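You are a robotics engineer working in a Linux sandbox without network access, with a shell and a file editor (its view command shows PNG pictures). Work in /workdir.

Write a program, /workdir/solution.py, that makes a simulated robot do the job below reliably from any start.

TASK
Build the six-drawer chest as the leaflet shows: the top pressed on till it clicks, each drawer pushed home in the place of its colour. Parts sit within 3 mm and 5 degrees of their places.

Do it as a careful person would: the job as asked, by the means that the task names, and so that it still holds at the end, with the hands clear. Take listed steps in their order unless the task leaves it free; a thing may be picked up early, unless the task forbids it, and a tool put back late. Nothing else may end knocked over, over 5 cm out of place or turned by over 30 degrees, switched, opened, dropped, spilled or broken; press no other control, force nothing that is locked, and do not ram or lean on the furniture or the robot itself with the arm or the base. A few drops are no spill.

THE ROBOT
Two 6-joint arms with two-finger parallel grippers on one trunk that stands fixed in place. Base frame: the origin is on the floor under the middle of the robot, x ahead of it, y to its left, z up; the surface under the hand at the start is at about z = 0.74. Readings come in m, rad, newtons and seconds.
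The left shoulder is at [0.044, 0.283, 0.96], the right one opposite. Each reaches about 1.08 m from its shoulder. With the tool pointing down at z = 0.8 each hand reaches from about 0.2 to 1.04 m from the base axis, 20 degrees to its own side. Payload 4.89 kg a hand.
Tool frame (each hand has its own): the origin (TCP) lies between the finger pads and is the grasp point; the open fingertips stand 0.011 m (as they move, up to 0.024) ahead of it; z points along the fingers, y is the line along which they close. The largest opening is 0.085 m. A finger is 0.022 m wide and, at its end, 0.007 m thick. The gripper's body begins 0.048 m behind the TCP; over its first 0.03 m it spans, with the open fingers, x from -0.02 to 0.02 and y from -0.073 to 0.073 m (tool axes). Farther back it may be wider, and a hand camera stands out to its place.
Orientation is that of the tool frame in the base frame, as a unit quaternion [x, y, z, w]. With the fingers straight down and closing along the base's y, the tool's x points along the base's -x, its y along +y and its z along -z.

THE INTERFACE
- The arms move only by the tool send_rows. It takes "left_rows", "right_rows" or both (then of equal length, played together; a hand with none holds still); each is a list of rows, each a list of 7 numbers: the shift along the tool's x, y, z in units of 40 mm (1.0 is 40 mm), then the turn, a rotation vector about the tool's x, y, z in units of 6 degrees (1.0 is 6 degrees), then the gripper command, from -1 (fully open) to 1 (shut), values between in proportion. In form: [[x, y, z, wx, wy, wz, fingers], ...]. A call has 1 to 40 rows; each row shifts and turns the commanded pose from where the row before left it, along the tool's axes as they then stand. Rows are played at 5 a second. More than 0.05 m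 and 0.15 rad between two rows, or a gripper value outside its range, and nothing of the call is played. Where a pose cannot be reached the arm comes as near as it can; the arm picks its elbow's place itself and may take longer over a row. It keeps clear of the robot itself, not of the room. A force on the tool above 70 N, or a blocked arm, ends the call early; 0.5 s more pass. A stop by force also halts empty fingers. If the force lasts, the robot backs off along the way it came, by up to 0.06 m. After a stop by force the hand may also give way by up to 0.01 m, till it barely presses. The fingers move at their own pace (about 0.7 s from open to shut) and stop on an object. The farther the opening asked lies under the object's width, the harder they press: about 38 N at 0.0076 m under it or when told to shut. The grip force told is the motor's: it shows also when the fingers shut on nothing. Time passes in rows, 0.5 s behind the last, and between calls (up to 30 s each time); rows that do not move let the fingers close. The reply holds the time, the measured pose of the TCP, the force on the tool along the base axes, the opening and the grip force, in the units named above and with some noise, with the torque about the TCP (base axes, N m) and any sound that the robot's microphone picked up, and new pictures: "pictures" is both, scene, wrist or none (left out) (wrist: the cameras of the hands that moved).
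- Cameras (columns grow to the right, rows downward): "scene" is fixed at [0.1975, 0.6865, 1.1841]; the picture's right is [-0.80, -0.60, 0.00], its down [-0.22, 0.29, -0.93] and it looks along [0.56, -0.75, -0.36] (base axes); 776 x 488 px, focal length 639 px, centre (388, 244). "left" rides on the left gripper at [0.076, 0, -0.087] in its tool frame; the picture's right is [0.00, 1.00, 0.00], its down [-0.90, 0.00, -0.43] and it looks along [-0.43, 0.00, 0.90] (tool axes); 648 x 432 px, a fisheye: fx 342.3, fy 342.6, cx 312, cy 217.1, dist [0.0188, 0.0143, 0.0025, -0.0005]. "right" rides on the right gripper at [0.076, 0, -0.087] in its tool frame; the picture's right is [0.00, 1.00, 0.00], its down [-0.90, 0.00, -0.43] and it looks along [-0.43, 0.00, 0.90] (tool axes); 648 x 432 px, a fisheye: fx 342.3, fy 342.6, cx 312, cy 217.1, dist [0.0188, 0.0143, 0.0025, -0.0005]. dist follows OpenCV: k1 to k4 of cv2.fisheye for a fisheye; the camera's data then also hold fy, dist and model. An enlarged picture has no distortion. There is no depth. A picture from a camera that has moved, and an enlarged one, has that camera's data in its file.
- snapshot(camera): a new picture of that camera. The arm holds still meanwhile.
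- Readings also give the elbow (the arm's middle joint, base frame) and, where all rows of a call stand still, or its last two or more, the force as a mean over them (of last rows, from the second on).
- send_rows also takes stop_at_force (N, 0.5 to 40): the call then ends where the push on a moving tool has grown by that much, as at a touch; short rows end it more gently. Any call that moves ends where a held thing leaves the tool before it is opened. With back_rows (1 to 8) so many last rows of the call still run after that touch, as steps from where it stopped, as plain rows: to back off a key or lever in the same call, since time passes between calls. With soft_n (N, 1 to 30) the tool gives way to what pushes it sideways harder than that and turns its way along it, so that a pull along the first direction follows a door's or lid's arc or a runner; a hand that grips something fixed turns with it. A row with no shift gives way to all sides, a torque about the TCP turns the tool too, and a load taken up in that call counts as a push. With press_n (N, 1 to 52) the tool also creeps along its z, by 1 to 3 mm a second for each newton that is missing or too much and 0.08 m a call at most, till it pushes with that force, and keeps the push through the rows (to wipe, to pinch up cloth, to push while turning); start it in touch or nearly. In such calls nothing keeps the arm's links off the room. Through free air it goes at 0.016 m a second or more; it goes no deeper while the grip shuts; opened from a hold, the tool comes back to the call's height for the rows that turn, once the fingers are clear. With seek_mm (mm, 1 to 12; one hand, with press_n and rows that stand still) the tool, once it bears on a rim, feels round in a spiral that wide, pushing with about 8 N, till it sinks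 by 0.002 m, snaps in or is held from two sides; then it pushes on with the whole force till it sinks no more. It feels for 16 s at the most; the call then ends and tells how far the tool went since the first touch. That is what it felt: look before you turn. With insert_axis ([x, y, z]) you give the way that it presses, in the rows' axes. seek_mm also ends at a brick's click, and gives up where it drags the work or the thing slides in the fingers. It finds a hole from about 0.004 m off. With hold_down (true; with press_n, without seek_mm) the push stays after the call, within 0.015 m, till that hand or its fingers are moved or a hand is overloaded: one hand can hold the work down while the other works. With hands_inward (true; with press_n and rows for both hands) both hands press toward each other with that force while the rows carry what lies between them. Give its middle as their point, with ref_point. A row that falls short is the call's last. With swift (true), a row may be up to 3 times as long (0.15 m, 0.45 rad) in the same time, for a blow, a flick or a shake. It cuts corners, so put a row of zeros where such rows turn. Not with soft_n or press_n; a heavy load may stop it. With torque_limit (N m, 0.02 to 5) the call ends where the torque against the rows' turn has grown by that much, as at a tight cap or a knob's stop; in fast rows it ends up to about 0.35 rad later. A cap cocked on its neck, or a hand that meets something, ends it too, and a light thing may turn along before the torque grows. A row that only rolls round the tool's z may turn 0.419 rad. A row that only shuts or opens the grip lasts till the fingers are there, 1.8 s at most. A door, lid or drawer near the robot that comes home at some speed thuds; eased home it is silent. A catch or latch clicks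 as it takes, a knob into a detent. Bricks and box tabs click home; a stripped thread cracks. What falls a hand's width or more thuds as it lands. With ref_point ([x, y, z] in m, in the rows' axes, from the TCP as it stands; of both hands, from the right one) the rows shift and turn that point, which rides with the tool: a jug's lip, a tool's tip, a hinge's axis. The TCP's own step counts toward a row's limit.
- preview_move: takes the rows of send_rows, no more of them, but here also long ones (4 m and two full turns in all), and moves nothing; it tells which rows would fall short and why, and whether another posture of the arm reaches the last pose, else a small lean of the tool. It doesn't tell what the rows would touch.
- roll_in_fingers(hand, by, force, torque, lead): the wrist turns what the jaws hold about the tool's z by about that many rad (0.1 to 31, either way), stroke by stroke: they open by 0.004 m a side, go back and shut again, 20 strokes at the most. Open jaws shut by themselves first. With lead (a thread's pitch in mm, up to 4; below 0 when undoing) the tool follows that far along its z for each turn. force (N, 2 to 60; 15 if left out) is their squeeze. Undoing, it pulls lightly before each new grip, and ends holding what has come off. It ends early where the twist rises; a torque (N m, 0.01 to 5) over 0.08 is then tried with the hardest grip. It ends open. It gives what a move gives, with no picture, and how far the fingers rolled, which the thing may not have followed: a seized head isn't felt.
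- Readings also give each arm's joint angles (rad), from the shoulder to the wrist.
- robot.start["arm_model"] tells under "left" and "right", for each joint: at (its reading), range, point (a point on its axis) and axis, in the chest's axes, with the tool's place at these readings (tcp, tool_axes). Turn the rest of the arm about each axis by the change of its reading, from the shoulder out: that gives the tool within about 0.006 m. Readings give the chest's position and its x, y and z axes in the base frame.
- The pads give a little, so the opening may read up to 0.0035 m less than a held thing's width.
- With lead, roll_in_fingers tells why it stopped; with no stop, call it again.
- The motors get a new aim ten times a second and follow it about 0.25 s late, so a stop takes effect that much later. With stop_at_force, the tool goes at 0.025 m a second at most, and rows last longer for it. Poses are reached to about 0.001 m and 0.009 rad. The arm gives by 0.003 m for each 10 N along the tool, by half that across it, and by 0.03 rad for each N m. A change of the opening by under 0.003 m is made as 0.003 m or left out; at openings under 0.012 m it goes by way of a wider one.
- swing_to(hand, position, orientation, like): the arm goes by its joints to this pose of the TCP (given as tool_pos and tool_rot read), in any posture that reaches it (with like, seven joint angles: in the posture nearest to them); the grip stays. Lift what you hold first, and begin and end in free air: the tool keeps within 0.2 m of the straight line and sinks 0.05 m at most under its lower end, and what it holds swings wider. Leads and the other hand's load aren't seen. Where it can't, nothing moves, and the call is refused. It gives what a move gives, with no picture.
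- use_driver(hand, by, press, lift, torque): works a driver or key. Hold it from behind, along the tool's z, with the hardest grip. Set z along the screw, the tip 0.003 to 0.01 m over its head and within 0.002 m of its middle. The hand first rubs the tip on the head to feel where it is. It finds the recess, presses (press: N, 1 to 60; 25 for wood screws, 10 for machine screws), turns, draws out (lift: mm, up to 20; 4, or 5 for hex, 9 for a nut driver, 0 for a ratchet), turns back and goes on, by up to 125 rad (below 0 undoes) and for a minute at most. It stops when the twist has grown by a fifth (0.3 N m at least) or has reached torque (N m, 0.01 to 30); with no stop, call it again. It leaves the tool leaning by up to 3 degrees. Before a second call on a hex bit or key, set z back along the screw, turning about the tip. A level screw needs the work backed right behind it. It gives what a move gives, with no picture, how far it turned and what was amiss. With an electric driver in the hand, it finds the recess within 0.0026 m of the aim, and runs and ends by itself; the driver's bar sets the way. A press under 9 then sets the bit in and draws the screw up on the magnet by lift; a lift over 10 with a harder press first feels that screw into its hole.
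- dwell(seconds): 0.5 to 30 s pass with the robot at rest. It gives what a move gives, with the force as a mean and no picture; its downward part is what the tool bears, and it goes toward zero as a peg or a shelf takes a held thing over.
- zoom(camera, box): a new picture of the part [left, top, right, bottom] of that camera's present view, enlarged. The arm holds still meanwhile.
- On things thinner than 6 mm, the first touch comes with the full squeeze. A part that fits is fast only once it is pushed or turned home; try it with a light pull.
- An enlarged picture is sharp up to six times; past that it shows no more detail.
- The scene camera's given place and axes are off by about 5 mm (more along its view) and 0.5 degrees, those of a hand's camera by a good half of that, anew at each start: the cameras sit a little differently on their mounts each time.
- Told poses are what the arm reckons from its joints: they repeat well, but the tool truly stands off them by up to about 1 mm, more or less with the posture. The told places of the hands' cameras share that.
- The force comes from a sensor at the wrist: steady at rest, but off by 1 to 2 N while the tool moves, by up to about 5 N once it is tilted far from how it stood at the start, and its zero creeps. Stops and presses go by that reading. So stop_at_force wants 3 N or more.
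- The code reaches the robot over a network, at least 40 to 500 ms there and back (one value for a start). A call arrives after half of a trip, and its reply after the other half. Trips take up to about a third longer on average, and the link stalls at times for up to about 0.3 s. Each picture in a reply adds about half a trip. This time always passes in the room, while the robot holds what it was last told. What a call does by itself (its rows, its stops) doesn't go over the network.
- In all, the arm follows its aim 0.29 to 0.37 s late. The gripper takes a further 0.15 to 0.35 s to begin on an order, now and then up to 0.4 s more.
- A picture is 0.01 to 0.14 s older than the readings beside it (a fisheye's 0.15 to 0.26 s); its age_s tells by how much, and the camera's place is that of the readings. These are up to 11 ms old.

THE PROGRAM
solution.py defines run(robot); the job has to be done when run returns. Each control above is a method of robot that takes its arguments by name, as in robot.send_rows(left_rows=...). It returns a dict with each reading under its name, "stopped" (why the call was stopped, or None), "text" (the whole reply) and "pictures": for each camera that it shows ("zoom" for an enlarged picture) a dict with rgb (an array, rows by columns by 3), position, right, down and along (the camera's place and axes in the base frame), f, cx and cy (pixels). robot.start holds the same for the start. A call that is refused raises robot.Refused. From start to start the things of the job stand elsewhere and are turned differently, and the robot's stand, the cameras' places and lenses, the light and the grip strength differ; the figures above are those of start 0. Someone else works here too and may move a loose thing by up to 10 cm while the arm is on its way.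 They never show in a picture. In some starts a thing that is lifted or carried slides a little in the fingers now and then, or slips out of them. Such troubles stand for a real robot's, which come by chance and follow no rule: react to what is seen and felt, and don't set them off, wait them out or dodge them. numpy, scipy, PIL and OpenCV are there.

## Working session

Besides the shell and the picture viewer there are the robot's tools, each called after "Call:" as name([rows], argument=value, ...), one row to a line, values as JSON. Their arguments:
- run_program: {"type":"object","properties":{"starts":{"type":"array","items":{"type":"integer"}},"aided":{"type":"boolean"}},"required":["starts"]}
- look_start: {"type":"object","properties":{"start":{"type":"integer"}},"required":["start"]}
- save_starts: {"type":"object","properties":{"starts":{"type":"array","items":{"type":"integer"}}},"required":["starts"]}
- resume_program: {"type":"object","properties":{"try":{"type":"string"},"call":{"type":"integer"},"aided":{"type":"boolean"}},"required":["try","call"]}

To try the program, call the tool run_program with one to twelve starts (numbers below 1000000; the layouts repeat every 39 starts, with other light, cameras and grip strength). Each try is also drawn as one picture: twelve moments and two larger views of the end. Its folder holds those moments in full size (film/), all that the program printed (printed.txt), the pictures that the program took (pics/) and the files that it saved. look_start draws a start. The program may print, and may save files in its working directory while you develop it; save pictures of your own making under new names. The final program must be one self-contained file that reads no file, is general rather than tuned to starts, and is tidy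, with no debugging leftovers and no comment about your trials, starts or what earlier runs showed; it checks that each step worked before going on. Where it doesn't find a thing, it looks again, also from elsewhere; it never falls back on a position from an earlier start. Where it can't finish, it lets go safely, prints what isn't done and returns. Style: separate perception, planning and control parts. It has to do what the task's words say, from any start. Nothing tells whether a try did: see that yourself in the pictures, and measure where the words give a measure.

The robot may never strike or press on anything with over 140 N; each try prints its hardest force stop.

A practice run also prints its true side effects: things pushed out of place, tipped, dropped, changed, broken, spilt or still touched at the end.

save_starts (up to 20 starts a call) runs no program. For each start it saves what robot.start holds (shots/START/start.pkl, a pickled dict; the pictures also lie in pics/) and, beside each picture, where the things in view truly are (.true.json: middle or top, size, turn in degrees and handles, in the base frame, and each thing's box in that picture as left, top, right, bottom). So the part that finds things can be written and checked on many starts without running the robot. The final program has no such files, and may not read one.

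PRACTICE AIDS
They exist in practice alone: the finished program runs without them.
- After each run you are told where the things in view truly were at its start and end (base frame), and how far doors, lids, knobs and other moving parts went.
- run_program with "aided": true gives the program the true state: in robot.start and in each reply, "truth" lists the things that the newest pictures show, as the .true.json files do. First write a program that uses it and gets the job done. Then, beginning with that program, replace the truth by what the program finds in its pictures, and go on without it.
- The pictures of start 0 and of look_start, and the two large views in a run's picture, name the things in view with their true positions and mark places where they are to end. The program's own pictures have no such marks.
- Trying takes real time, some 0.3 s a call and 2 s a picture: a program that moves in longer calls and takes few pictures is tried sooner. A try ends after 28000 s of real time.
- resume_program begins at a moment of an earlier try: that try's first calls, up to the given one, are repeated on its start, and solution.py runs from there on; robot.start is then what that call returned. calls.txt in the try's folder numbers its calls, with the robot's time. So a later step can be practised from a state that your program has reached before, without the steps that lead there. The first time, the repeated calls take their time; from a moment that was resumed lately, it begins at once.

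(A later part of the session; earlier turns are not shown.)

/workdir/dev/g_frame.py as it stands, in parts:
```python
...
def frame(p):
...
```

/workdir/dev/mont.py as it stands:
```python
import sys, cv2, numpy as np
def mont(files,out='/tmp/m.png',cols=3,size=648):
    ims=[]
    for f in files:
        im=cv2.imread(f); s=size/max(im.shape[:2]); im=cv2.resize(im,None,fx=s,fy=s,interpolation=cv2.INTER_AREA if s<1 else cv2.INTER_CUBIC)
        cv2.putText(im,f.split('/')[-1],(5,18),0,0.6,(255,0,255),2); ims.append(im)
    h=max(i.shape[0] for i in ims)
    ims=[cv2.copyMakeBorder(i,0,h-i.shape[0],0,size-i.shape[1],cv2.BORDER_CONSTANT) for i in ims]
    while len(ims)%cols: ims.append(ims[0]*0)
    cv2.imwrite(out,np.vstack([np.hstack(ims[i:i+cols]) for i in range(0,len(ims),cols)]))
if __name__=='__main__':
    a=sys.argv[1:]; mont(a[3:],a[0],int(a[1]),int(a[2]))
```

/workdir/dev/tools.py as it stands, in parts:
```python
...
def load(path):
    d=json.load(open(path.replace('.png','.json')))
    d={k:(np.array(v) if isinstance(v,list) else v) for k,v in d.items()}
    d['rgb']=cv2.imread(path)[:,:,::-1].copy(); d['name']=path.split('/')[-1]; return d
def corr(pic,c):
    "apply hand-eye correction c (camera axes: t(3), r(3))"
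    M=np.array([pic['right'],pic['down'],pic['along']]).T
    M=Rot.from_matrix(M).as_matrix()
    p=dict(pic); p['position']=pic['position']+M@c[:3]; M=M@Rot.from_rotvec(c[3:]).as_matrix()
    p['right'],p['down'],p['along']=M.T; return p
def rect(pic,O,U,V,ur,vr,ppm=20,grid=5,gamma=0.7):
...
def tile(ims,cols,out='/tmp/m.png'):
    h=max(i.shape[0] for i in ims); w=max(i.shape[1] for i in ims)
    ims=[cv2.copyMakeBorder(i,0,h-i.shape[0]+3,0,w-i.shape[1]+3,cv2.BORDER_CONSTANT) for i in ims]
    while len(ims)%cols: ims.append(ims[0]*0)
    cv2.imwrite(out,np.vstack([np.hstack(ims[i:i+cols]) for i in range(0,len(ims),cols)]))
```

View /tmp/m.png

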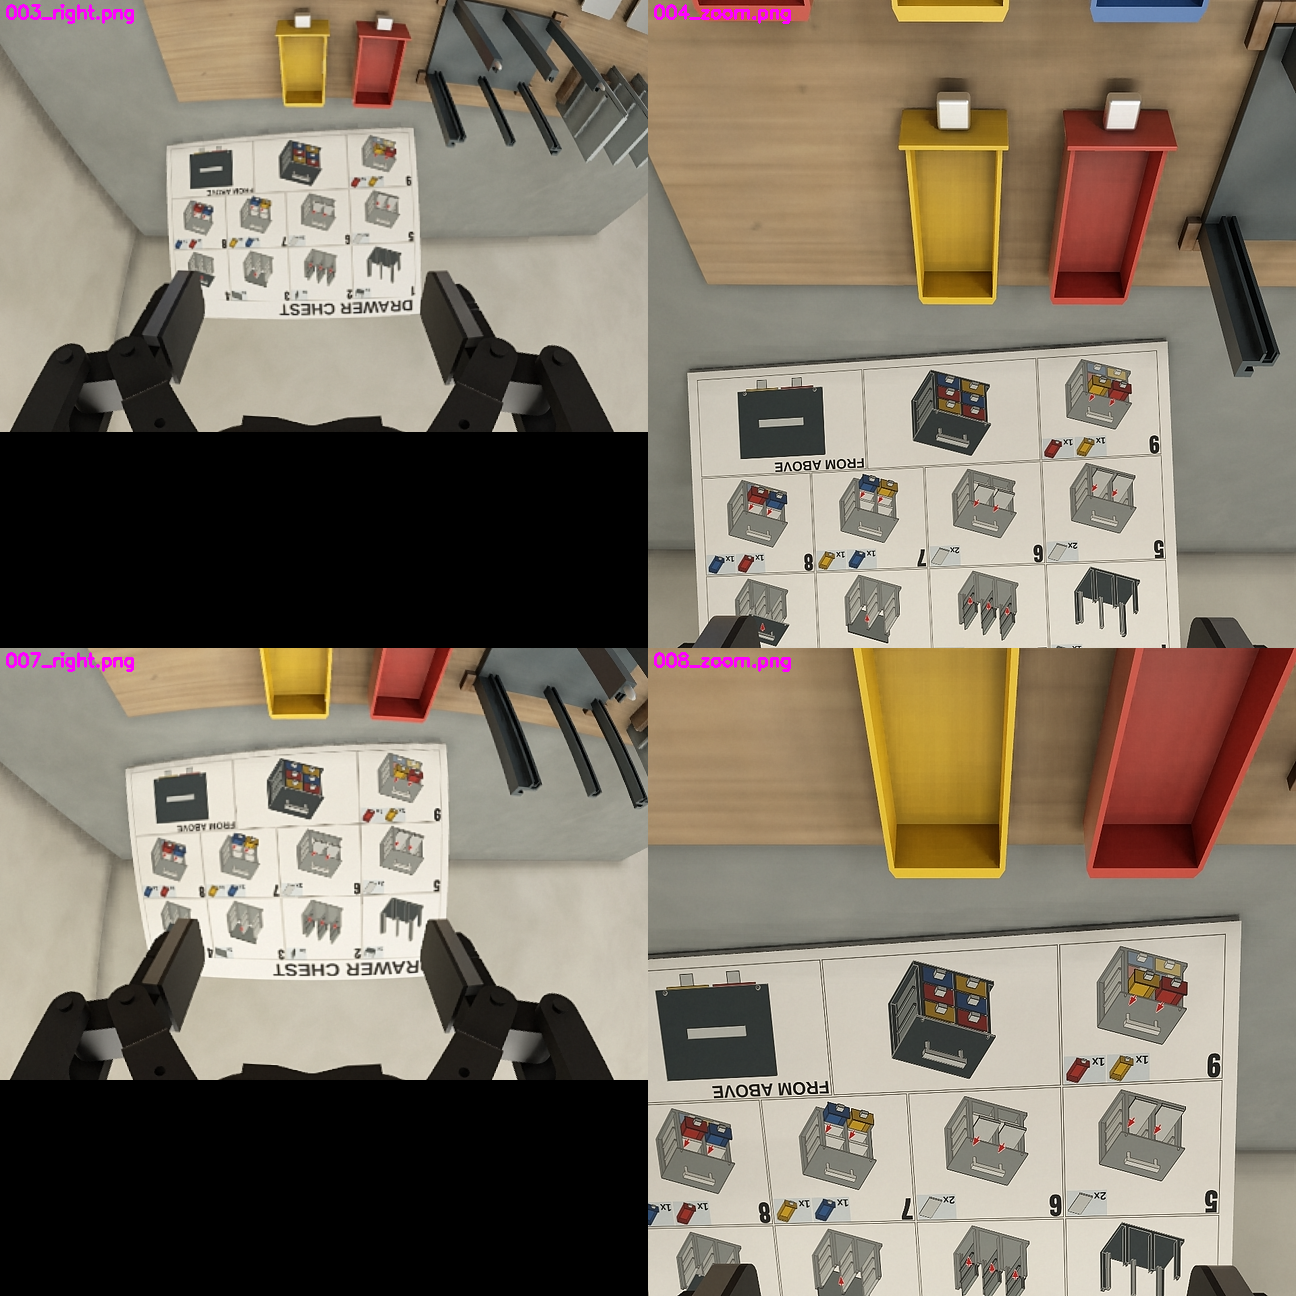

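```bash
cd /workdir && ls runs; cut -c1-170 runs/005_start0/printed.txt | head -60; cat dev/e4.py | head -40; cut -c1-170 runs/006_start0/printed.txt | head -50
```

```text
002_start0
003_start0
004_start0
005_start0
006_start0
007_start0
007_start1
007_start3
007_start5
left at [0.4999 0.4503 1.1504] err [-0.1  0.3  0.4] [-0.23 -0.11  0.  ] f [ 0.1 -0.2 -0.4] gap 0.0852 q [-0.38, -0.169, 0.0, 1.705, 1.534, 1.567, -0.379]
right at [ 0.8    -0.1401  1.0301] err [ 0.  -0.1  0.1] [-0.04  0.01  0.11] f [-0.6  0.4  0.7] gap 0.0852 q [0.237, 0.51, 0.0, 1.534, 2.73, 1.723, 0.182]
zero [0. 0. 0.] [0. 0. 0.] [0.237, 0.51, 0.0, 1.534, 2.73, 1.723, 0.182] [-0.7  0.5  0.8] 5.4
zero [0. 0. 0.] [0. 0. 0.] [0.237, 0.51, 0.0, 1.534, 2.73, 1.723, 0.182] [-0.7  0.7  0.8] 6.5
zero [0. 0. 0.] [0. 0. 0.] [0.237, 0.51, 0.0, 1.534, 2.73, 1.723, 0.182] [-0.5  0.5  0.8] 7.6
dwell [0. 0. 0.] [0. 0. 0.] [0.237, 0.51, 0.0, 1.534, 2.73, 1.723, 0.182] [-0.5  0.6  1.2] 10.2
ax1 1 [0. 0. 0.] [0. 0. 0.] [0.237, 0.51, 0.0, 1.534, 2.73, 1.723, 0.182] [-0.5  0.7  0.4] 11.0
ax1 1 [0. 0. 0.] [0. 0. 0.] [0.237, 0.51, 0.0, 1.534, 2.73, 1.723, 0.182] [-0.1  0.3  0.7] 11.9
ax1 1 [ 0.5  1.4 -0.1] [0. 0. 0.] [0.241, 0.511, 0.0, 1.531, 2.728, 1.724, 0.183] [-0.7  0.4  0.6] 12.8
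ax1 1 [ 0.5  1.4 -0.1] [0. 0. 0.] [0.241, 0.511, 0.0, 1.531, 2.728, 1.724, 0.183] [-0.5  0.5  0.8] 13.6
ax1 1 [ 0.5  1.4 -0.1] [0. 0. 0.] [0.241, 0.511, 0.0, 1.531, 2.728, 1.724, 0.183] [-0.4  0.5  0.9] 14.5
ax1 -1 [ 0.5  1.4 -0.1] [0. 0. 0.] [0.241, 0.511, 0.0, 1.531, 2.728, 1.724, 0.183] [-0.5  0.3  0.9] 15.4
ax1 -1 [ 0.5  1.4 -0.1] [0. 0. 0.] [0.241, 0.511, 0.0, 1.531, 2.728, 1.724, 0.183] [-0.5  0.6  0.7] 16.3
ax1 -1 [ 0.5  1.4 -0.1] [0. 0. 0.] [0.241, 0.511, 0.0, 1.531, 2.728, 1.724, 0.183] [-0.6  0.3  0.9] 17.1
ax1 -1 [ 0.1 -0.2 -0.1] [0. 0. 0.] [0.237, 0.51, 0.0, 1.534, 2.73, 1.723, 0.182] [0.2 0.5 0.6] 18.0
ax1 -1 [ 0.1 -0.1 -0.1] [0. 0. 0.] [0.237, 0.51, 0.0, 1.534, 2.73, 1.723, 0.182] [-0.1  0.5  0.5] 18.9
ax0 1 [ 0.1 -0.1 -0.1] [0. 0. 0.] [0.237, 0.51, 0.0, 1.534, 2.73, 1.723, 0.182] [0.  0.9 1.1] 19.8
ax0 1 [ 0.1 -0.1 -0.1] [0. 0. 0.] [0.237, 0.51, 0.0, 1.534, 2.73, 1.723, 0.182] [0.  0.7 0.4] 20.6
ax0 1 [0.9 0.6 0. ] [0. 0. 0.] [0.239, 0.513, 0.0, 1.531, 2.728, 1.723, 0.182] [-0.1  0.7  1. ] 21.5
ax0 1 [0.9 0.5 0. ] [0. 0. 0.] [0.239, 0.513, 0.0, 1.531, 2.728, 1.723, 0.182] [-0.5  0.7  0.8] 22.4
ax0 1 [ 1.5 -0.4  0.1] [0. 0. 0.] [0.237, 0.513, 0.0, 1.531, 2.728, 1.723, 0.18] [-0.8  0.8  0.9] 23.2
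ax0 -1 [ 1.5 -0.4  0.1] [0. 0. 0.] [0.237, 0.513, 0.0, 1.531, 2.728, 1.723, 0.18] [-0.3  1.1  0.8] 24.1
ax0 -1 [ 1.5 -0.4  0.1] [0. 0. 0.] [0.237, 0.513, 0.0, 1.531, 2.728, 1.723, 0.18] [-0.5  1.1  0.6] 25.0
ax0 -1 [1.  0.7 0. ] [ 0.   -0.15  0.  ] [0.239, 0.513, 0.0, 1.531, 2.728, 1.723, 0.182] [-0.7  0.9  0.5] 25.9
ax0 -1 [1.  0.6 0. ] [-0.04  0.    0.11] [0.239, 0.513, 0.0, 1.531, 2.728, 1.723, 0.182] [-0.6  1.2  0.9] 26.7
ax0 -1 [ 0.2 -0.2  0. ] [ 0.   -0.15  0.  ] [0.237, 0.51, 0.0, 1.534, 2.73, 1.723, 0.182] [-1.1  1.2  0.7] 27.6
ax2 1 [ 0.2 -0.2  0. ] [0. 0. 0.] [0.237, 0.51, 0.0, 1.534, 2.73, 1.723, 0.182] [-0.8  1.2  0.9] 28.5
ax2 1 [ 0.  -0.1  1.1] [0. 0. 0.] [0.237, 0.51, 0.0, 1.532, 2.728, 1.723, 0.182] [-0.6  0.6  0.9] 29.4
ax2 1 [ 0.  -0.1  1.1] [0. 0. 0.] [0.237, 0.51, 0.0, 1.532, 2.728, 1.723, 0.182] [-1.   0.7  0.5] 30.2
ax2 1 [0.  0.  1.1] [0. 0. 0.] [0.237, 0.51, 0.0, 1.532, 2.728, 1.723, 0.182] [-0.9  0.9  0.4] 31.1
ax2 1 [0.  0.  1.1] [0. 0. 0.] [0.237, 0.51, 0.0, 1.532, 2.728, 1.723, 0.182] [-0.8  1.2  0.6] 32.0
ax2 -1 [ 0.  -0.1  1.1] [0. 0. 0.] [0.237, 0.51, 0.0, 1.532, 2.728, 1.723, 0.182] [-0.8  0.9  0.8] 32.8
ax2 -1 [ 0.  -0.1  1.1] [0. 0. 0.] [0.237, 0.51, 0.0, 1.532, 2.728, 1.723, 0.182] [-1.3  1.   0.6] 33.7
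ax2 -1 [0.  0.  1.1] [0. 0. 0.] [0.237, 0.51, 0.0, 1.532, 2.728, 1.723, 0.182] [-0.6  1.2  0.7] 34.6
ax2 -1 [0.  0.  1.1] [0. 0. 0.] [0.237, 0.51, 0.0, 1.532, 2.728, 1.723, 0.182] [-0.8  1.   0.5] 35.5
ax2 -1 [0.3 0.1 0.1] [0. 0. 0.] [0.237, 0.51, 0.0, 1.534, 2.73, 1.723, 0.182] [-0.3  0.9  1. ] 36.3
yaw 1 [0.3 0.1 0. ] [0. 0. 0.] [0.237, 0.51, 0.0, 1.534, 2.73, 1.723, 0.182] [-0.5  0.9  1.1] 37.2
yaw 1 [0.3 0.1 0.1] [0. 0. 0.] [0.237, 0.51, 0.0, 1.534, 2.73, 1.723, 0.182] [-0.4  0.6  1.1] 38.1
yaw 1 [0.3 0.1 0.1] [0. 0. 0.] [0.237, 0.51, 0.0, 1.534, 2.73, 1.723, 0.182] [-0.5  0.7  1.2] 38.9
yaw 1 [0.3 0.  0. ] [-0.05 -0.15  0.47] [0.236, 0.51, 0.0, 1.536, 2.731, 1.716, 0.173] [-0.5  0.8  0.6] 39.8
yaw -1 [0.3 0.1 0.1] [-0.05  0.    0.47] [0.236, 0.51, 0.0, 1.536, 2.731, 1.716, 0.173] [-0.3  1.   0.9] 40.7
yaw -1 [0.2 0.1 0.1] [0. 0. 0.] [0.237, 0.51, 0.0, 1.534, 2.73, 1.723, 0.182] [-0.4  1.   0.9] 41.6
yaw -1 [0.3 0.1 0. ] [0. 0. 0.] [0.237, 0.51, 0.0, 1.534, 2.73, 1.723, 0.182] [-0.4  1.   1.2] 42.4
yaw -1 [0.3 0.1 0.1] [0. 0. 0.] [0.237, 0.51, 0.0, 1.534, 2.73, 1.723, 0.182] [-0.3  0.9  1.4] 43.3
big 1 [ 0.2 -0.1 20.4] [0. 0. 0.] [0.237, 0.489, 0.0, 1.51, 2.683, 1.723, 0.182] [-0.5  0.6  0.5] 44.2
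big -1 [-0.2 -0.1 -0.1] [ 0.   -0.15  0.  ] [0.237, 0.51, 0.0, 1.536, 2.73, 1.723, 0.182] [-0.6  0.3  1. ] 45.1
big 1 [ 0.  -0.2 20.7] [0. 0. 0.] [0.237, 0.489, 0.0, 1.51, 2.683, 1.723, 0.182] [-0.1 -0.1 -0.1] 45.9
big -1 [-0.3  0.1  0.5] [0. 0. 0.] [0.237, 0.51, 0.0, 1.534, 2.728, 1.723, 0.182] [-0.3  1.   1.5] 46.8
big 1 [ 0.  -0.1 20.1] [0. 0. 0.] [0.237, 0.489, 0.0, 1.51, 2.684, 1.723, 0.182] [-0.2  0.3  0.1] 47.7
big -1 [-0.3  0.1  0.7] [ 0.   -0.15  0.  ] [0.237, 0.51, 0.0, 1.534, 2.728, 1.723, 0.182] [-0.3  0.7  0.7] 48.5
time: 51.2
left_tool_pos: [0.5, 0.4502, 1.1502]
left_tool_rot: [0.0, 1.0, 0.0, -0.001]
left_ft_force: [0.1, 0.0, -0.1]
left_mean force: [-0.02, -0.03, -0.14]
left_ft_torque: [0.0, 0.01, 0.01]
left_finger_gap: 0.0852
left_finger_force: 0.1
left_joint angles: [-0.377, -0.169, 0.0, 1.705, 1.534, 1.571, -0.377]
left_elbow: [-0.004, 0.387, 1.379]
import time, json
def run(robot):
    t0=time.time()
    L=Arm(robot,'left'); R=Arm(robot,'right')
    L.go([0.5,0.45,1.15])
    R.go([0.80,-0.14,1.03],ori(0,40),still=3)
    p0=R.p.copy(); R0=R.R.copy()
    rng=np.random.default_rng(0); log=[]
    cp=np.zeros(3); cR=R0.copy()
    for size,asize,n,nrow in ((3,0,14,1),(6,0,14,1),(1.2,0,14,1),(0,1.5,12,1),(3,1.5,12,1),(10,0,10,3)):
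        for i in range(n):
            tp=rng.uniform(-1,1,3)*size/1000; tR=Rot.from_rotvec(np.radians(rng.uniform(-1,1,3)*asize)).as_matrix()@R0
            rows=R.rows(tp,tR,-1,step=np.linalg.norm(tp-cp)/nrow+1e-6,p0=cp,R0=cR)
            rep=robot.send_rows(right_rows=rows+[[0,0,0,0,0,0,-1]]*2,pictures='none'); R.upd(rep)
            log.append([size,asize,*((tp-cp)*1000),*((R.p-p0-tp)*1000),*np.degrees(Rot.from_matrix(tR@cR.T).as_rotvec()),*np.degrees(Rot.from_matrix(R.R@tR.T).as_rotvec()),*((R.p-p0)*1000)])
            cp,cR=tp,tR
    np.save('log.npy',log); print('wall',time.time()-t0)
left at [0.4997 0.4501 1.1506] err [-0.3  0.1  0.6] [-0.23 -0.11  0.  ] f [ 0.2 -0.4 -0.5] gap 0.0852 q [-0.379, -0.169, 0.0, 1.705, 1.534, 1.567, -0.379]
right at [ 0.7997 -0.1401  1.0301] err [-0.3 -0.1  0.1] [ 0.12 -0.13 -0.32] f [-0.6  0.4  1.1] gap 0.0852 q [0.239, 0.51, 0.0, 1.534, 2.73, 1.726, 0.19]
wall 90.65924382209778
```

```bash
cd /workdir && P=runs/004_start0/pics; python3 dev/mont.py /tmp/m.png 3 432 $P/004_zoom.png $P/013_zoom.png $P/030_zoom.png $P/040_zoom.png $P/046_zoom.png $P/058_zoom.png $P/074_zoom.png $P/082_zoom.png $P/098_zoom.png
```

```text
(no output)
```

View /tmp/m.png

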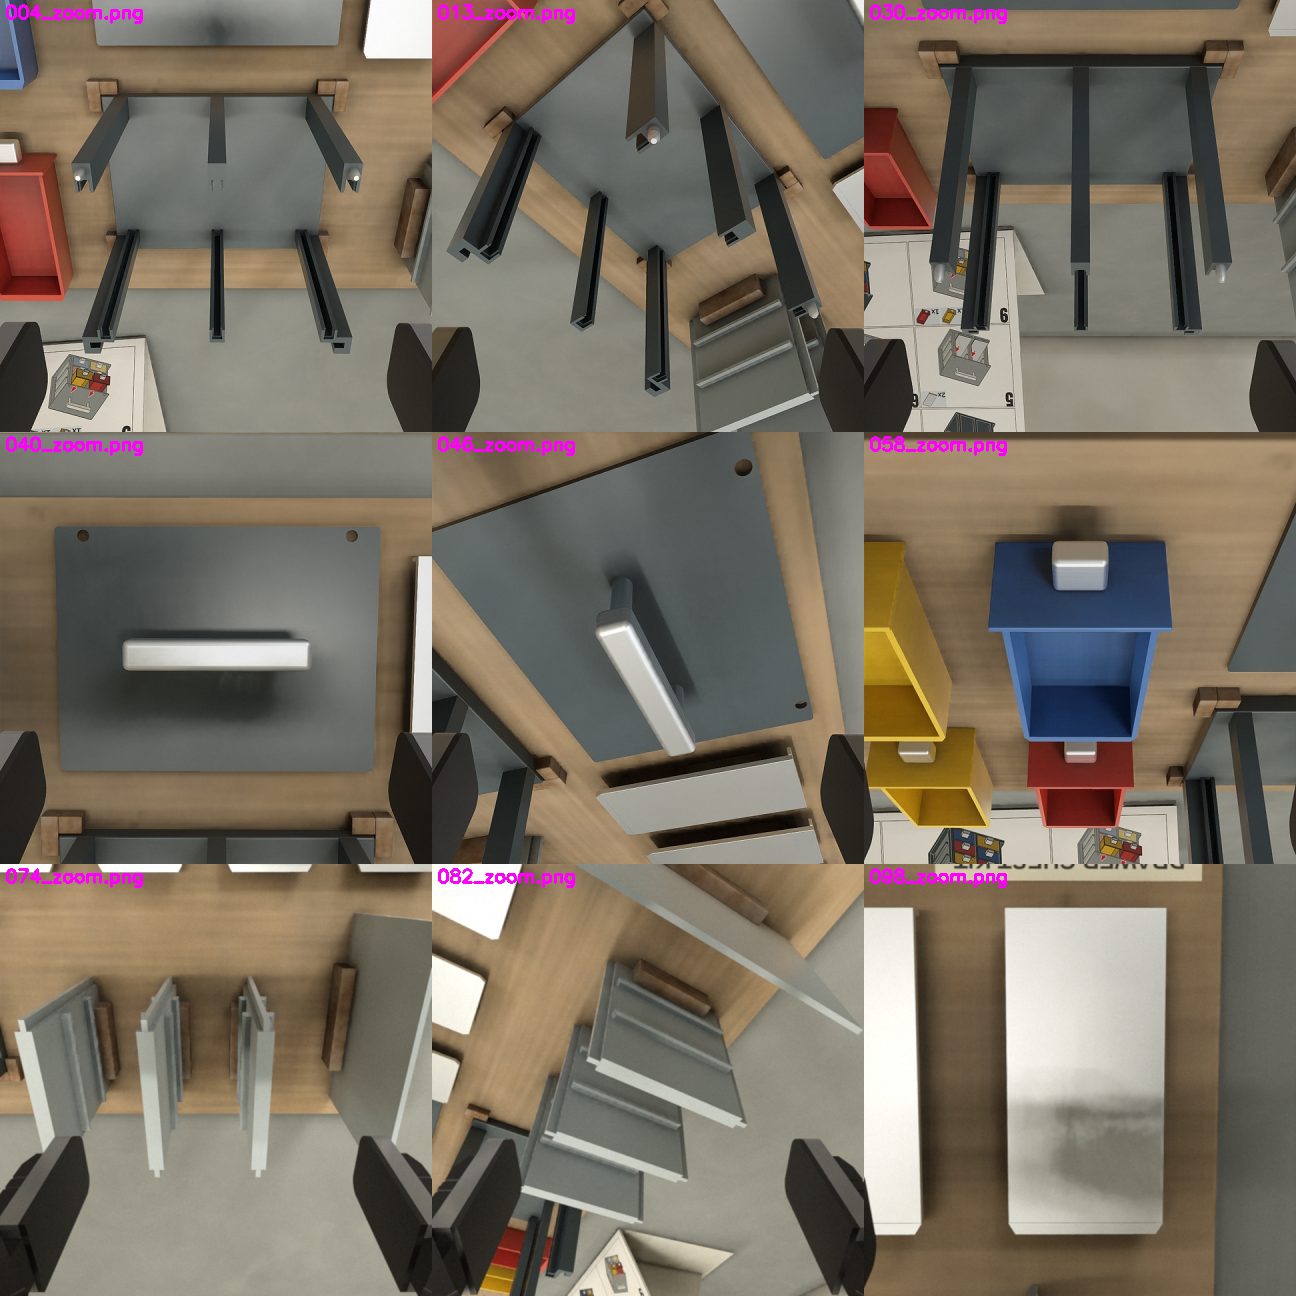

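```bash
mkdir -p /workdir/src && cd /workdir/src && cat > p0_geometry.py <<'EOF'
"""Builds the six-drawer chest from its kit, in the order of the leaflet.

Lengths are in millimetres, angles in degrees, forces in newtons. A pose is a 4x4 matrix in the
robot's base frame unless it is said to be relative to something else.

The parts of the program: geometry, the kit's and the gripper's shapes, perception, planning,
control, and the job itself.
"""
import itertools
from dataclasses import dataclass

import cv2
import numpy as np
from scipy.spatial.transform import Rotation


class Trouble(Exception):
    """A step did not work; the message says what was seen or felt."""


class Lost(Trouble):
    """The part is no longer in the fingers."""


# ======================================================================================
# Geometry
# ======================================================================================

def pose(position=(0, 0, 0), rotation=np.eye(3)):
    matrix = np.eye(4)
    matrix[:3, :3], matrix[:3, 3] = rotation, position
    return matrix


def shift(x=0.0, y=0.0, z=0.0):
    return pose((x, y, z))


def turn(x=0.0, y=0.0, z=0.0):
    return pose(rotation=Rotation.from_rotvec([x, y, z], degrees=True).as_matrix())


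def inverse(matrix):
    return pose(-matrix[:3, 3] @ matrix[:3, :3], matrix[:3, :3].T)


def about(pivot, motion):
    """The motion, done about a pivot instead of the origin."""
    return pose(pivot) @ motion @ pose(-np.asarray(pivot, float))


def transform(matrix, points):
    return np.asarray(points, float) @ matrix[:3, :3].T + matrix[:3, 3]


def offset(start, end):
    """The shift and the rotation vector from one pose to another, in the axes of the first."""
    step = inverse(start) @ end
    return step[:3, 3], Rotation.from_matrix(step[:3, :3]).as_rotvec(degrees=True)


def heading(matrix):
    return np.degrees(np.arctan2(matrix[1, 0], matrix[0, 0]))


def wrap(angle):
    return (angle + 180) % 360 - 180


def spread(half_width, step):
    """Evenly spaced values about zero."""
    count = int(round(half_width / step))
    return np.arange(-count, count + 1) * float(step)


def tool_pose(point, yaw, pitch):
    """Fingers down at the point, leaning by pitch toward the direction yaw and closing across it."""
    return pose(point) @ turn(z=yaw) @ turn(y=180 - pitch)


class Boxes:
    """A set of oriented boxes."""

    def __init__(self, centres, axes, halves):
        self.centres, self.axes, self.halves = centres, axes, halves

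    @staticmethod
    def spanning(spans):
        """Boxes given by their x, y and z ranges."""
        spans = np.array(spans, float).reshape(-1, 3, 2)
        return Boxes(spans.mean(2), np.tile(np.eye(3), (len(spans), 1, 1)), np.ptp(spans, axis=2) / 2)

    @staticmethod
    def joined(sets):
        sets = [Boxes.spanning([]), *sets]
        return Boxes(*(np.concatenate([getattr(boxes, field) for boxes in sets])
                       for field in ("centres", "axes", "halves")))

    def at(self, matrix):
        return Boxes(transform(matrix, self.centres), matrix[:3, :3] @ self.axes, self.halves)

    def corners(self):
        signs = np.array(list(itertools.product((-1, 1), repeat=3)))
        reach = np.einsum("nij,nkj->nki", self.axes, self.halves[:, None] * signs)
        return (self.centres[:, None] + reach).reshape(-1, 3)

    def hide(self, points, eye):
        """Which of the points the boxes hide from the eye."""
        hidden = np.zeros(len(points), bool)
        rays = points - eye
        for centre, axes, half in zip(self.centres, self.axes, self.halves - 0.04):
            origin = (eye - centre) @ axes
            pace = 1 / (axes.T @ rays.T + 1e-9)
            first, second = (-half - origin)[:, None] * pace, (half - origin)[:, None] * pace
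            enter, leave = np.minimum(first, second).max(0), np.maximum(first, second).min(0)
            hidden |= (enter < leave) & (enter > 0) & (enter < 1)
        return hidden

    def clearance(self, other, enough=60.0):
        """A lower bound on the distance to other boxes, by separating axes; negative on overlap."""
        between = other.centres[None] - self.centres[:, None]
        along = np.abs(np.einsum("mij,nmi->nmj", other.axes, between)) - other.halves
        near = along.max(2, initial=-np.inf) - np.linalg.norm(self.halves, axis=1)[:, None] < enough
        mine, theirs = np.nonzero(near)
        if not len(mine):
            return enough
        own, foreign = self.axes[mine].swapaxes(1, 2), other.axes[theirs].swapaxes(1, 2)
        crossed = np.cross(own[:, :, None], foreign[:, None]).reshape(-1, 9, 3)
        axes = np.concatenate([own, foreign, crossed], 1)
        length = np.linalg.norm(axes, axis=2)
        gaps = (np.abs(axes @ between[mine, theirs][..., None])
                - np.abs(axes @ self.axes[mine]) @ self.halves[mine][..., None]
                - np.abs(axes @ other.axes[theirs]) @ other.halves[theirs][..., None])[..., 0]
        gaps = np.where(length > 1e-3, gaps / np.maximum(length, 1e-3), -np.inf)
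        return min(gaps.max(1).min(), enough)
EOF
cat > p1_shapes.py <<'EOF'
# ======================================================================================
# Shapes of the kit's parts and of the gripper
# ======================================================================================

def sharp_edges(spans, step=2.0):
    """Points along the edges of a union of boxes.

    Each row holds a point, the edge's direction, the normals of the two faces that meet there,
    and 1 where the edge is convex.
    """
    spans = np.sort(np.array(spans, float), axis=2)
    low, high = spans[..., 0], spans[..., 1]
    unit = np.eye(3)
    rows = []
    for span, axis, ends in itertools.product(spans, range(3), itertools.product((0, 1), repeat=2)):
        across = [(axis + 1) % 3, (axis + 2) % 3]
        count = int(np.ptp(span[axis]) / step)
        points = np.zeros((count, 3))
        points[:, axis] = span[axis, 0] + (np.arange(count) + 0.5) / max(count, 1) * np.ptp(span[axis])
        points[:, across] = span[across, ends]
        sides = np.array([(a * unit[across[0]], b * unit[across[1]]) for a in (-1, 1) for b in (-1, 1)])
        probes = (points[:, None] + 0.03 * sides.sum(1))[:, :, None]
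        filled = ((probes > low) & (probes < high)).all(3).any(2)
        for point, quarters in zip(points, filled):
            if quarters.sum() == 1:
                rows.append([*point, *unit[axis], *-sides[quarters.argmax()].ravel(), 1])
            elif quarters.sum() == 3:
                rows.append([*point, *unit[axis], *sides[quarters.argmin()].ravel(), 0])
    return np.unique(np.round(rows, 3), axis=0)


def both_sides(spans):
    """The boxes and their mirror images across y = 0."""
    return [(x, (side * y[0], side * y[1]), z) for x, y, z in spans for side in (-1, 1)]


class Shape:
    """A kind of part.

    spans are its sharp-edged boxes and rounded those whose edges are of no use in a picture;
    hull stands for it in clearance checks; inner points show its colour from any side; marks
    are points and directions of edges that only one of its two ends has.
    """

    def __init__(self, name, spans, inner, rounded=(), hull=None, marks=(), chamfer_from=np.inf):
        self.name = name
        self.solid = Boxes.spanning([*spans, *rounded])
        self.hull = Boxes.spanning(hull) if hull else self.solid
        self.inner = np.array(list(itertools.product(*inner)), float)
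        self.centre = self.inner.mean(0)
        self.marks = np.array(marks, float).reshape(-1, 6)
        edges = sharp_edges(spans)
        edges = edges[(edges[:, 0] < chamfer_from) | (np.abs(edges[:, 1]) < 23)]
        self.edges = np.vstack([edges[:, :6], self.marks])
        convex = edges[edges[:, 12] > 0]
        self.outline = convex[np.random.default_rng(0).permutation(len(convex))[:240]]


FLOOR = 10.0                        # top of the frame's base
POST_TOP = 130.0
POST_ROWS = (-65.8, 0.0, 65.8)
FRONT = -61.35                      # face of the front posts
COLUMNS = (32.9, -32.9)             # middles of the left and the right opening
RIB_TOPS = (46.2, 87.1)
SHELF_THICKNESS = 3.0
RISER_HEIGHT = 12.0                 # shelves lie this high above the kit's board
RACK_HEIGHT = 25.0


def frame_shape():
    """The frame; its origin is under the middle of its base, and x points to its back."""
    posts, mouth = (FLOOR, POST_TOP), (FLOOR, POST_TOP - 2)
    base = ((-61.3, 61.3), (-79.8, 79.8), (0, FLOOR))
    spans, hull = [base], [base]
    for y, (outer, wide, narrow, inner) in itertools.product(
            POST_ROWS, ((FRONT, -52.7, -51.9, -45.85), (52.35, 49.7, 48.85, 42.85))):
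        hull.append(((outer, inner), (y - 4.5, y + 4.5), posts))
        spans += [((outer, wide), (y - 4.5, y + 4.5), posts), ((wide, narrow), (y - 2.92, y + 2.92), mouth)]
        for side in (-1, 1):
            spans += [((wide, inner), (y + side * 2.92, y + side * 4.5), posts),
                      ((narrow, inner), (y + side * 2.07, y + side * 2.92), mouth)]
    spans += both_sides([((48.35, 61.35), (75.75, 79.8), posts), ((48.35, 52.55), (70.3, 75.75), posts),
                         ((56.65, 61.35), (70.3, 75.75), posts)])
    pins_and_blocks = both_sides([((-59.8, -54.8), (63.3, 68.3), (POST_TOP, POST_TOP + 8)),
                                  ((-71, -62), (66, 90), (0, 9)), ((-62, -48), (80.5, 90), (0, 9)),
                                  ((62, 71), (66, 90), (0, 9)), ((48, 62), (80.5, 90), (0, 9))])
    hull += both_sides([((48.35, 61.35), (70.3, 79.8), posts)]) + pins_and_blocks
    return Shape("frame", spans, ((-45, 0, 45), (-55, -25, 25, 55), (FLOOR,)), pins_and_blocks, hull)


FRAME = frame_shape()

# The two kinds of plate have their origin in the middle of the lower edge and x along it.
UPRIGHT = Shape(
    "upright",
    [((-44, 44), (-4.5, 4.5), (0, 118)), ((-50, 50), (-1.5, 1.5), (0, 118)),
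     ((-42.5, 42.5), (-9.5, 9.5), (33.7, 36.2)), ((-42.5, 42.5), (-9.5, 9.5), (74.6, 77.1))],
    inner=((-38, 0, 38), (0,), (50, 85, 112)))
BACK = Shape("back sheet", [((-75.5, 75.5), (-1.5, 1.5), (0, 118))], inner=((-65, 0, 65), (0,), (50, 85, 112)))

TOP = Shape(
    "top", [((-61.4, 61.4), (-79.8, 79.8), (0, 3))], inner=((-50, 0, 50), (-68, -30, 30, 68), (3,)),
    rounded=[((-8.4, 5.6), (-40, 40), (26, 36)), *both_sides([((-6.4, 3.6), (27, 37), (3, 26))])],
    marks=[(-57.3 + 3 * np.cos(a), y + 3 * np.sin(a), 3, -np.sin(a), np.cos(a), 0)
           for y in (-65.8, 65.8) for a in np.radians(np.arange(0, 360, 30))])

# Shelves and drawers have their origin at the lower front edge of what slides in, and x to the back.
SHELF = Shape(
    "shelf", [((0, 114), (-27.6, 27.6), (0, SHELF_THICKNESS)), ((0, 2), (-27.6, 27.6), (-5, 0))],
    inner=((8, 40, 74, 106), (-20, 0, 20), (SHELF_THICKNESS,)), chamfer_from=109,
    marks=[(110 + 4 * t, side * (27.6 - 2.3 * t), SHELF_THICKNESS, 0.867, -side * 0.498, 0)
           for side in (-1, 1) for t in (0.35, 0.5, 0.65)])
KNOB = ((-18.4, -2.4), (-9, 9), (13, 23))
DRAWER_FRONT = ((-2.4, 0), (-29.75, 29.75), (0, 36))
DRAWER = Shape(
    "drawer",
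    [((0, 112), (-26.9, 26.9), (0, 3)), ((106, 112), (-26.9, 26.9), (3, 30)), DRAWER_FRONT,
     *both_sides([((0, 106), (24.4, 26.9), (3, 30))])],
    inner=((6, 38, 72, 104), (-20, 0, 20), (22,)), rounded=[KNOB], chamfer_from=107)
DRAWER_COLOURS = ("red", "yellow", "blue")


@dataclass(eq=False)
class Body:
    """One part, where it was last seen."""
    shape: Shape
    pose: np.ndarray
    colour: str = "grey"
    seat: np.ndarray = None         # its place relative to the frame, once it is built in

    @property
    def name(self):
        return self.shape.name if self.colour == "grey" else f"{self.colour} {self.shape.name}"

    @property
    def centre(self):
        return transform(self.pose, self.shape.centre)

    @property
    def hull(self):
        return self.shape.hull.at(self.pose)


FULL_OPENING = 85.2


def fingertip(opening):
    """How far the fingertips stand ahead of the TCP; they swing on links of 57 mm."""
    return 57 * np.sqrt(1 - (opening / 114 - 0.096) ** 2) - 32.2


def gripper_boxes(opening):
    """The gripper with its camera and the wrist behind it, in the tool frame."""
    inner, tip = opening / 2, fingertip(opening)
    width = np.interp(opening, (0, 21, 59, 85), (63, 66, 70, 76))
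    fingers = both_sides([((-11, 11), (inner, inner + 7.5), (tip - 6, tip)),
                          ((-11, 11), (inner, inner + 13.5), (tip - 38, tip - 6)),
                          ((-15, 15), (inner, inner + 22), (tip - 45, tip - 38)),
                          ((-20, 20), (inner, inner + 34), (-48, tip - 45))])
    return Boxes.spanning(fingers + [
        ((-20, 20), (-width, width), (-78, -48)), ((-32, 32), (-width, width), (-103, -78)),
        ((-40, 40), (-40, 40), (-182, -103)), ((-60, 60), (-60, 60), (-302, -182)),
        ((-58, -33), (-19, 19), (-122, -82)),
        ((63, 102), (-16, 16), (-118, -81)), ((30, 63), (-16, 16), (-118, -97))])
EOF
cd /workdir && cat > /tmp/t.py <<'EOF'
import sys; sys.path.insert(0,'/workdir/dev')
from tools import *
camR=np.array([0.0002,-0.0016,-0.003,0.0006,-0.0036,-0.0036]); camL=np.array([-0.0014,0.0027,-0.0004,0.0011,0.0001,0.0022])
P='/workdir/runs/004_start0/pics/'
F=np.array([0.8162,-0.0705,0.752])
ims=[]
ims.append(rect(corr(load(P+'030_zoom.png'),camR),F+[-0.070,0,0],[0,-1,0],[0,0,1],(50,100),(-6,20),ppm=12,grid=5))
ims.append(rect(corr(load(P+'004_zoom.png'),camR),F+[0,0,0.009],[0,-1,0],[1,0,0],(50,100),(-80,-40),ppm=12,grid=5))
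ims.append(rect(corr(load(P+'082_zoom.png'),camL),[0.85,0.214+0.012,0.752],[1,0,0],[0,0,1],(-55,55),(-10,45),ppm=6,grid=5))
ims.append(rect(corr(load(P+'046_zoom.png'),camR),[0.661-0.0014,-0.0703,0.752],[0,1,0],[0,0,1],(-50,50),(-5,45),ppm=6,grid=5))
tile(ims,2)
EOF
python3 /tmp/t.py
```

```text
(no output)
```

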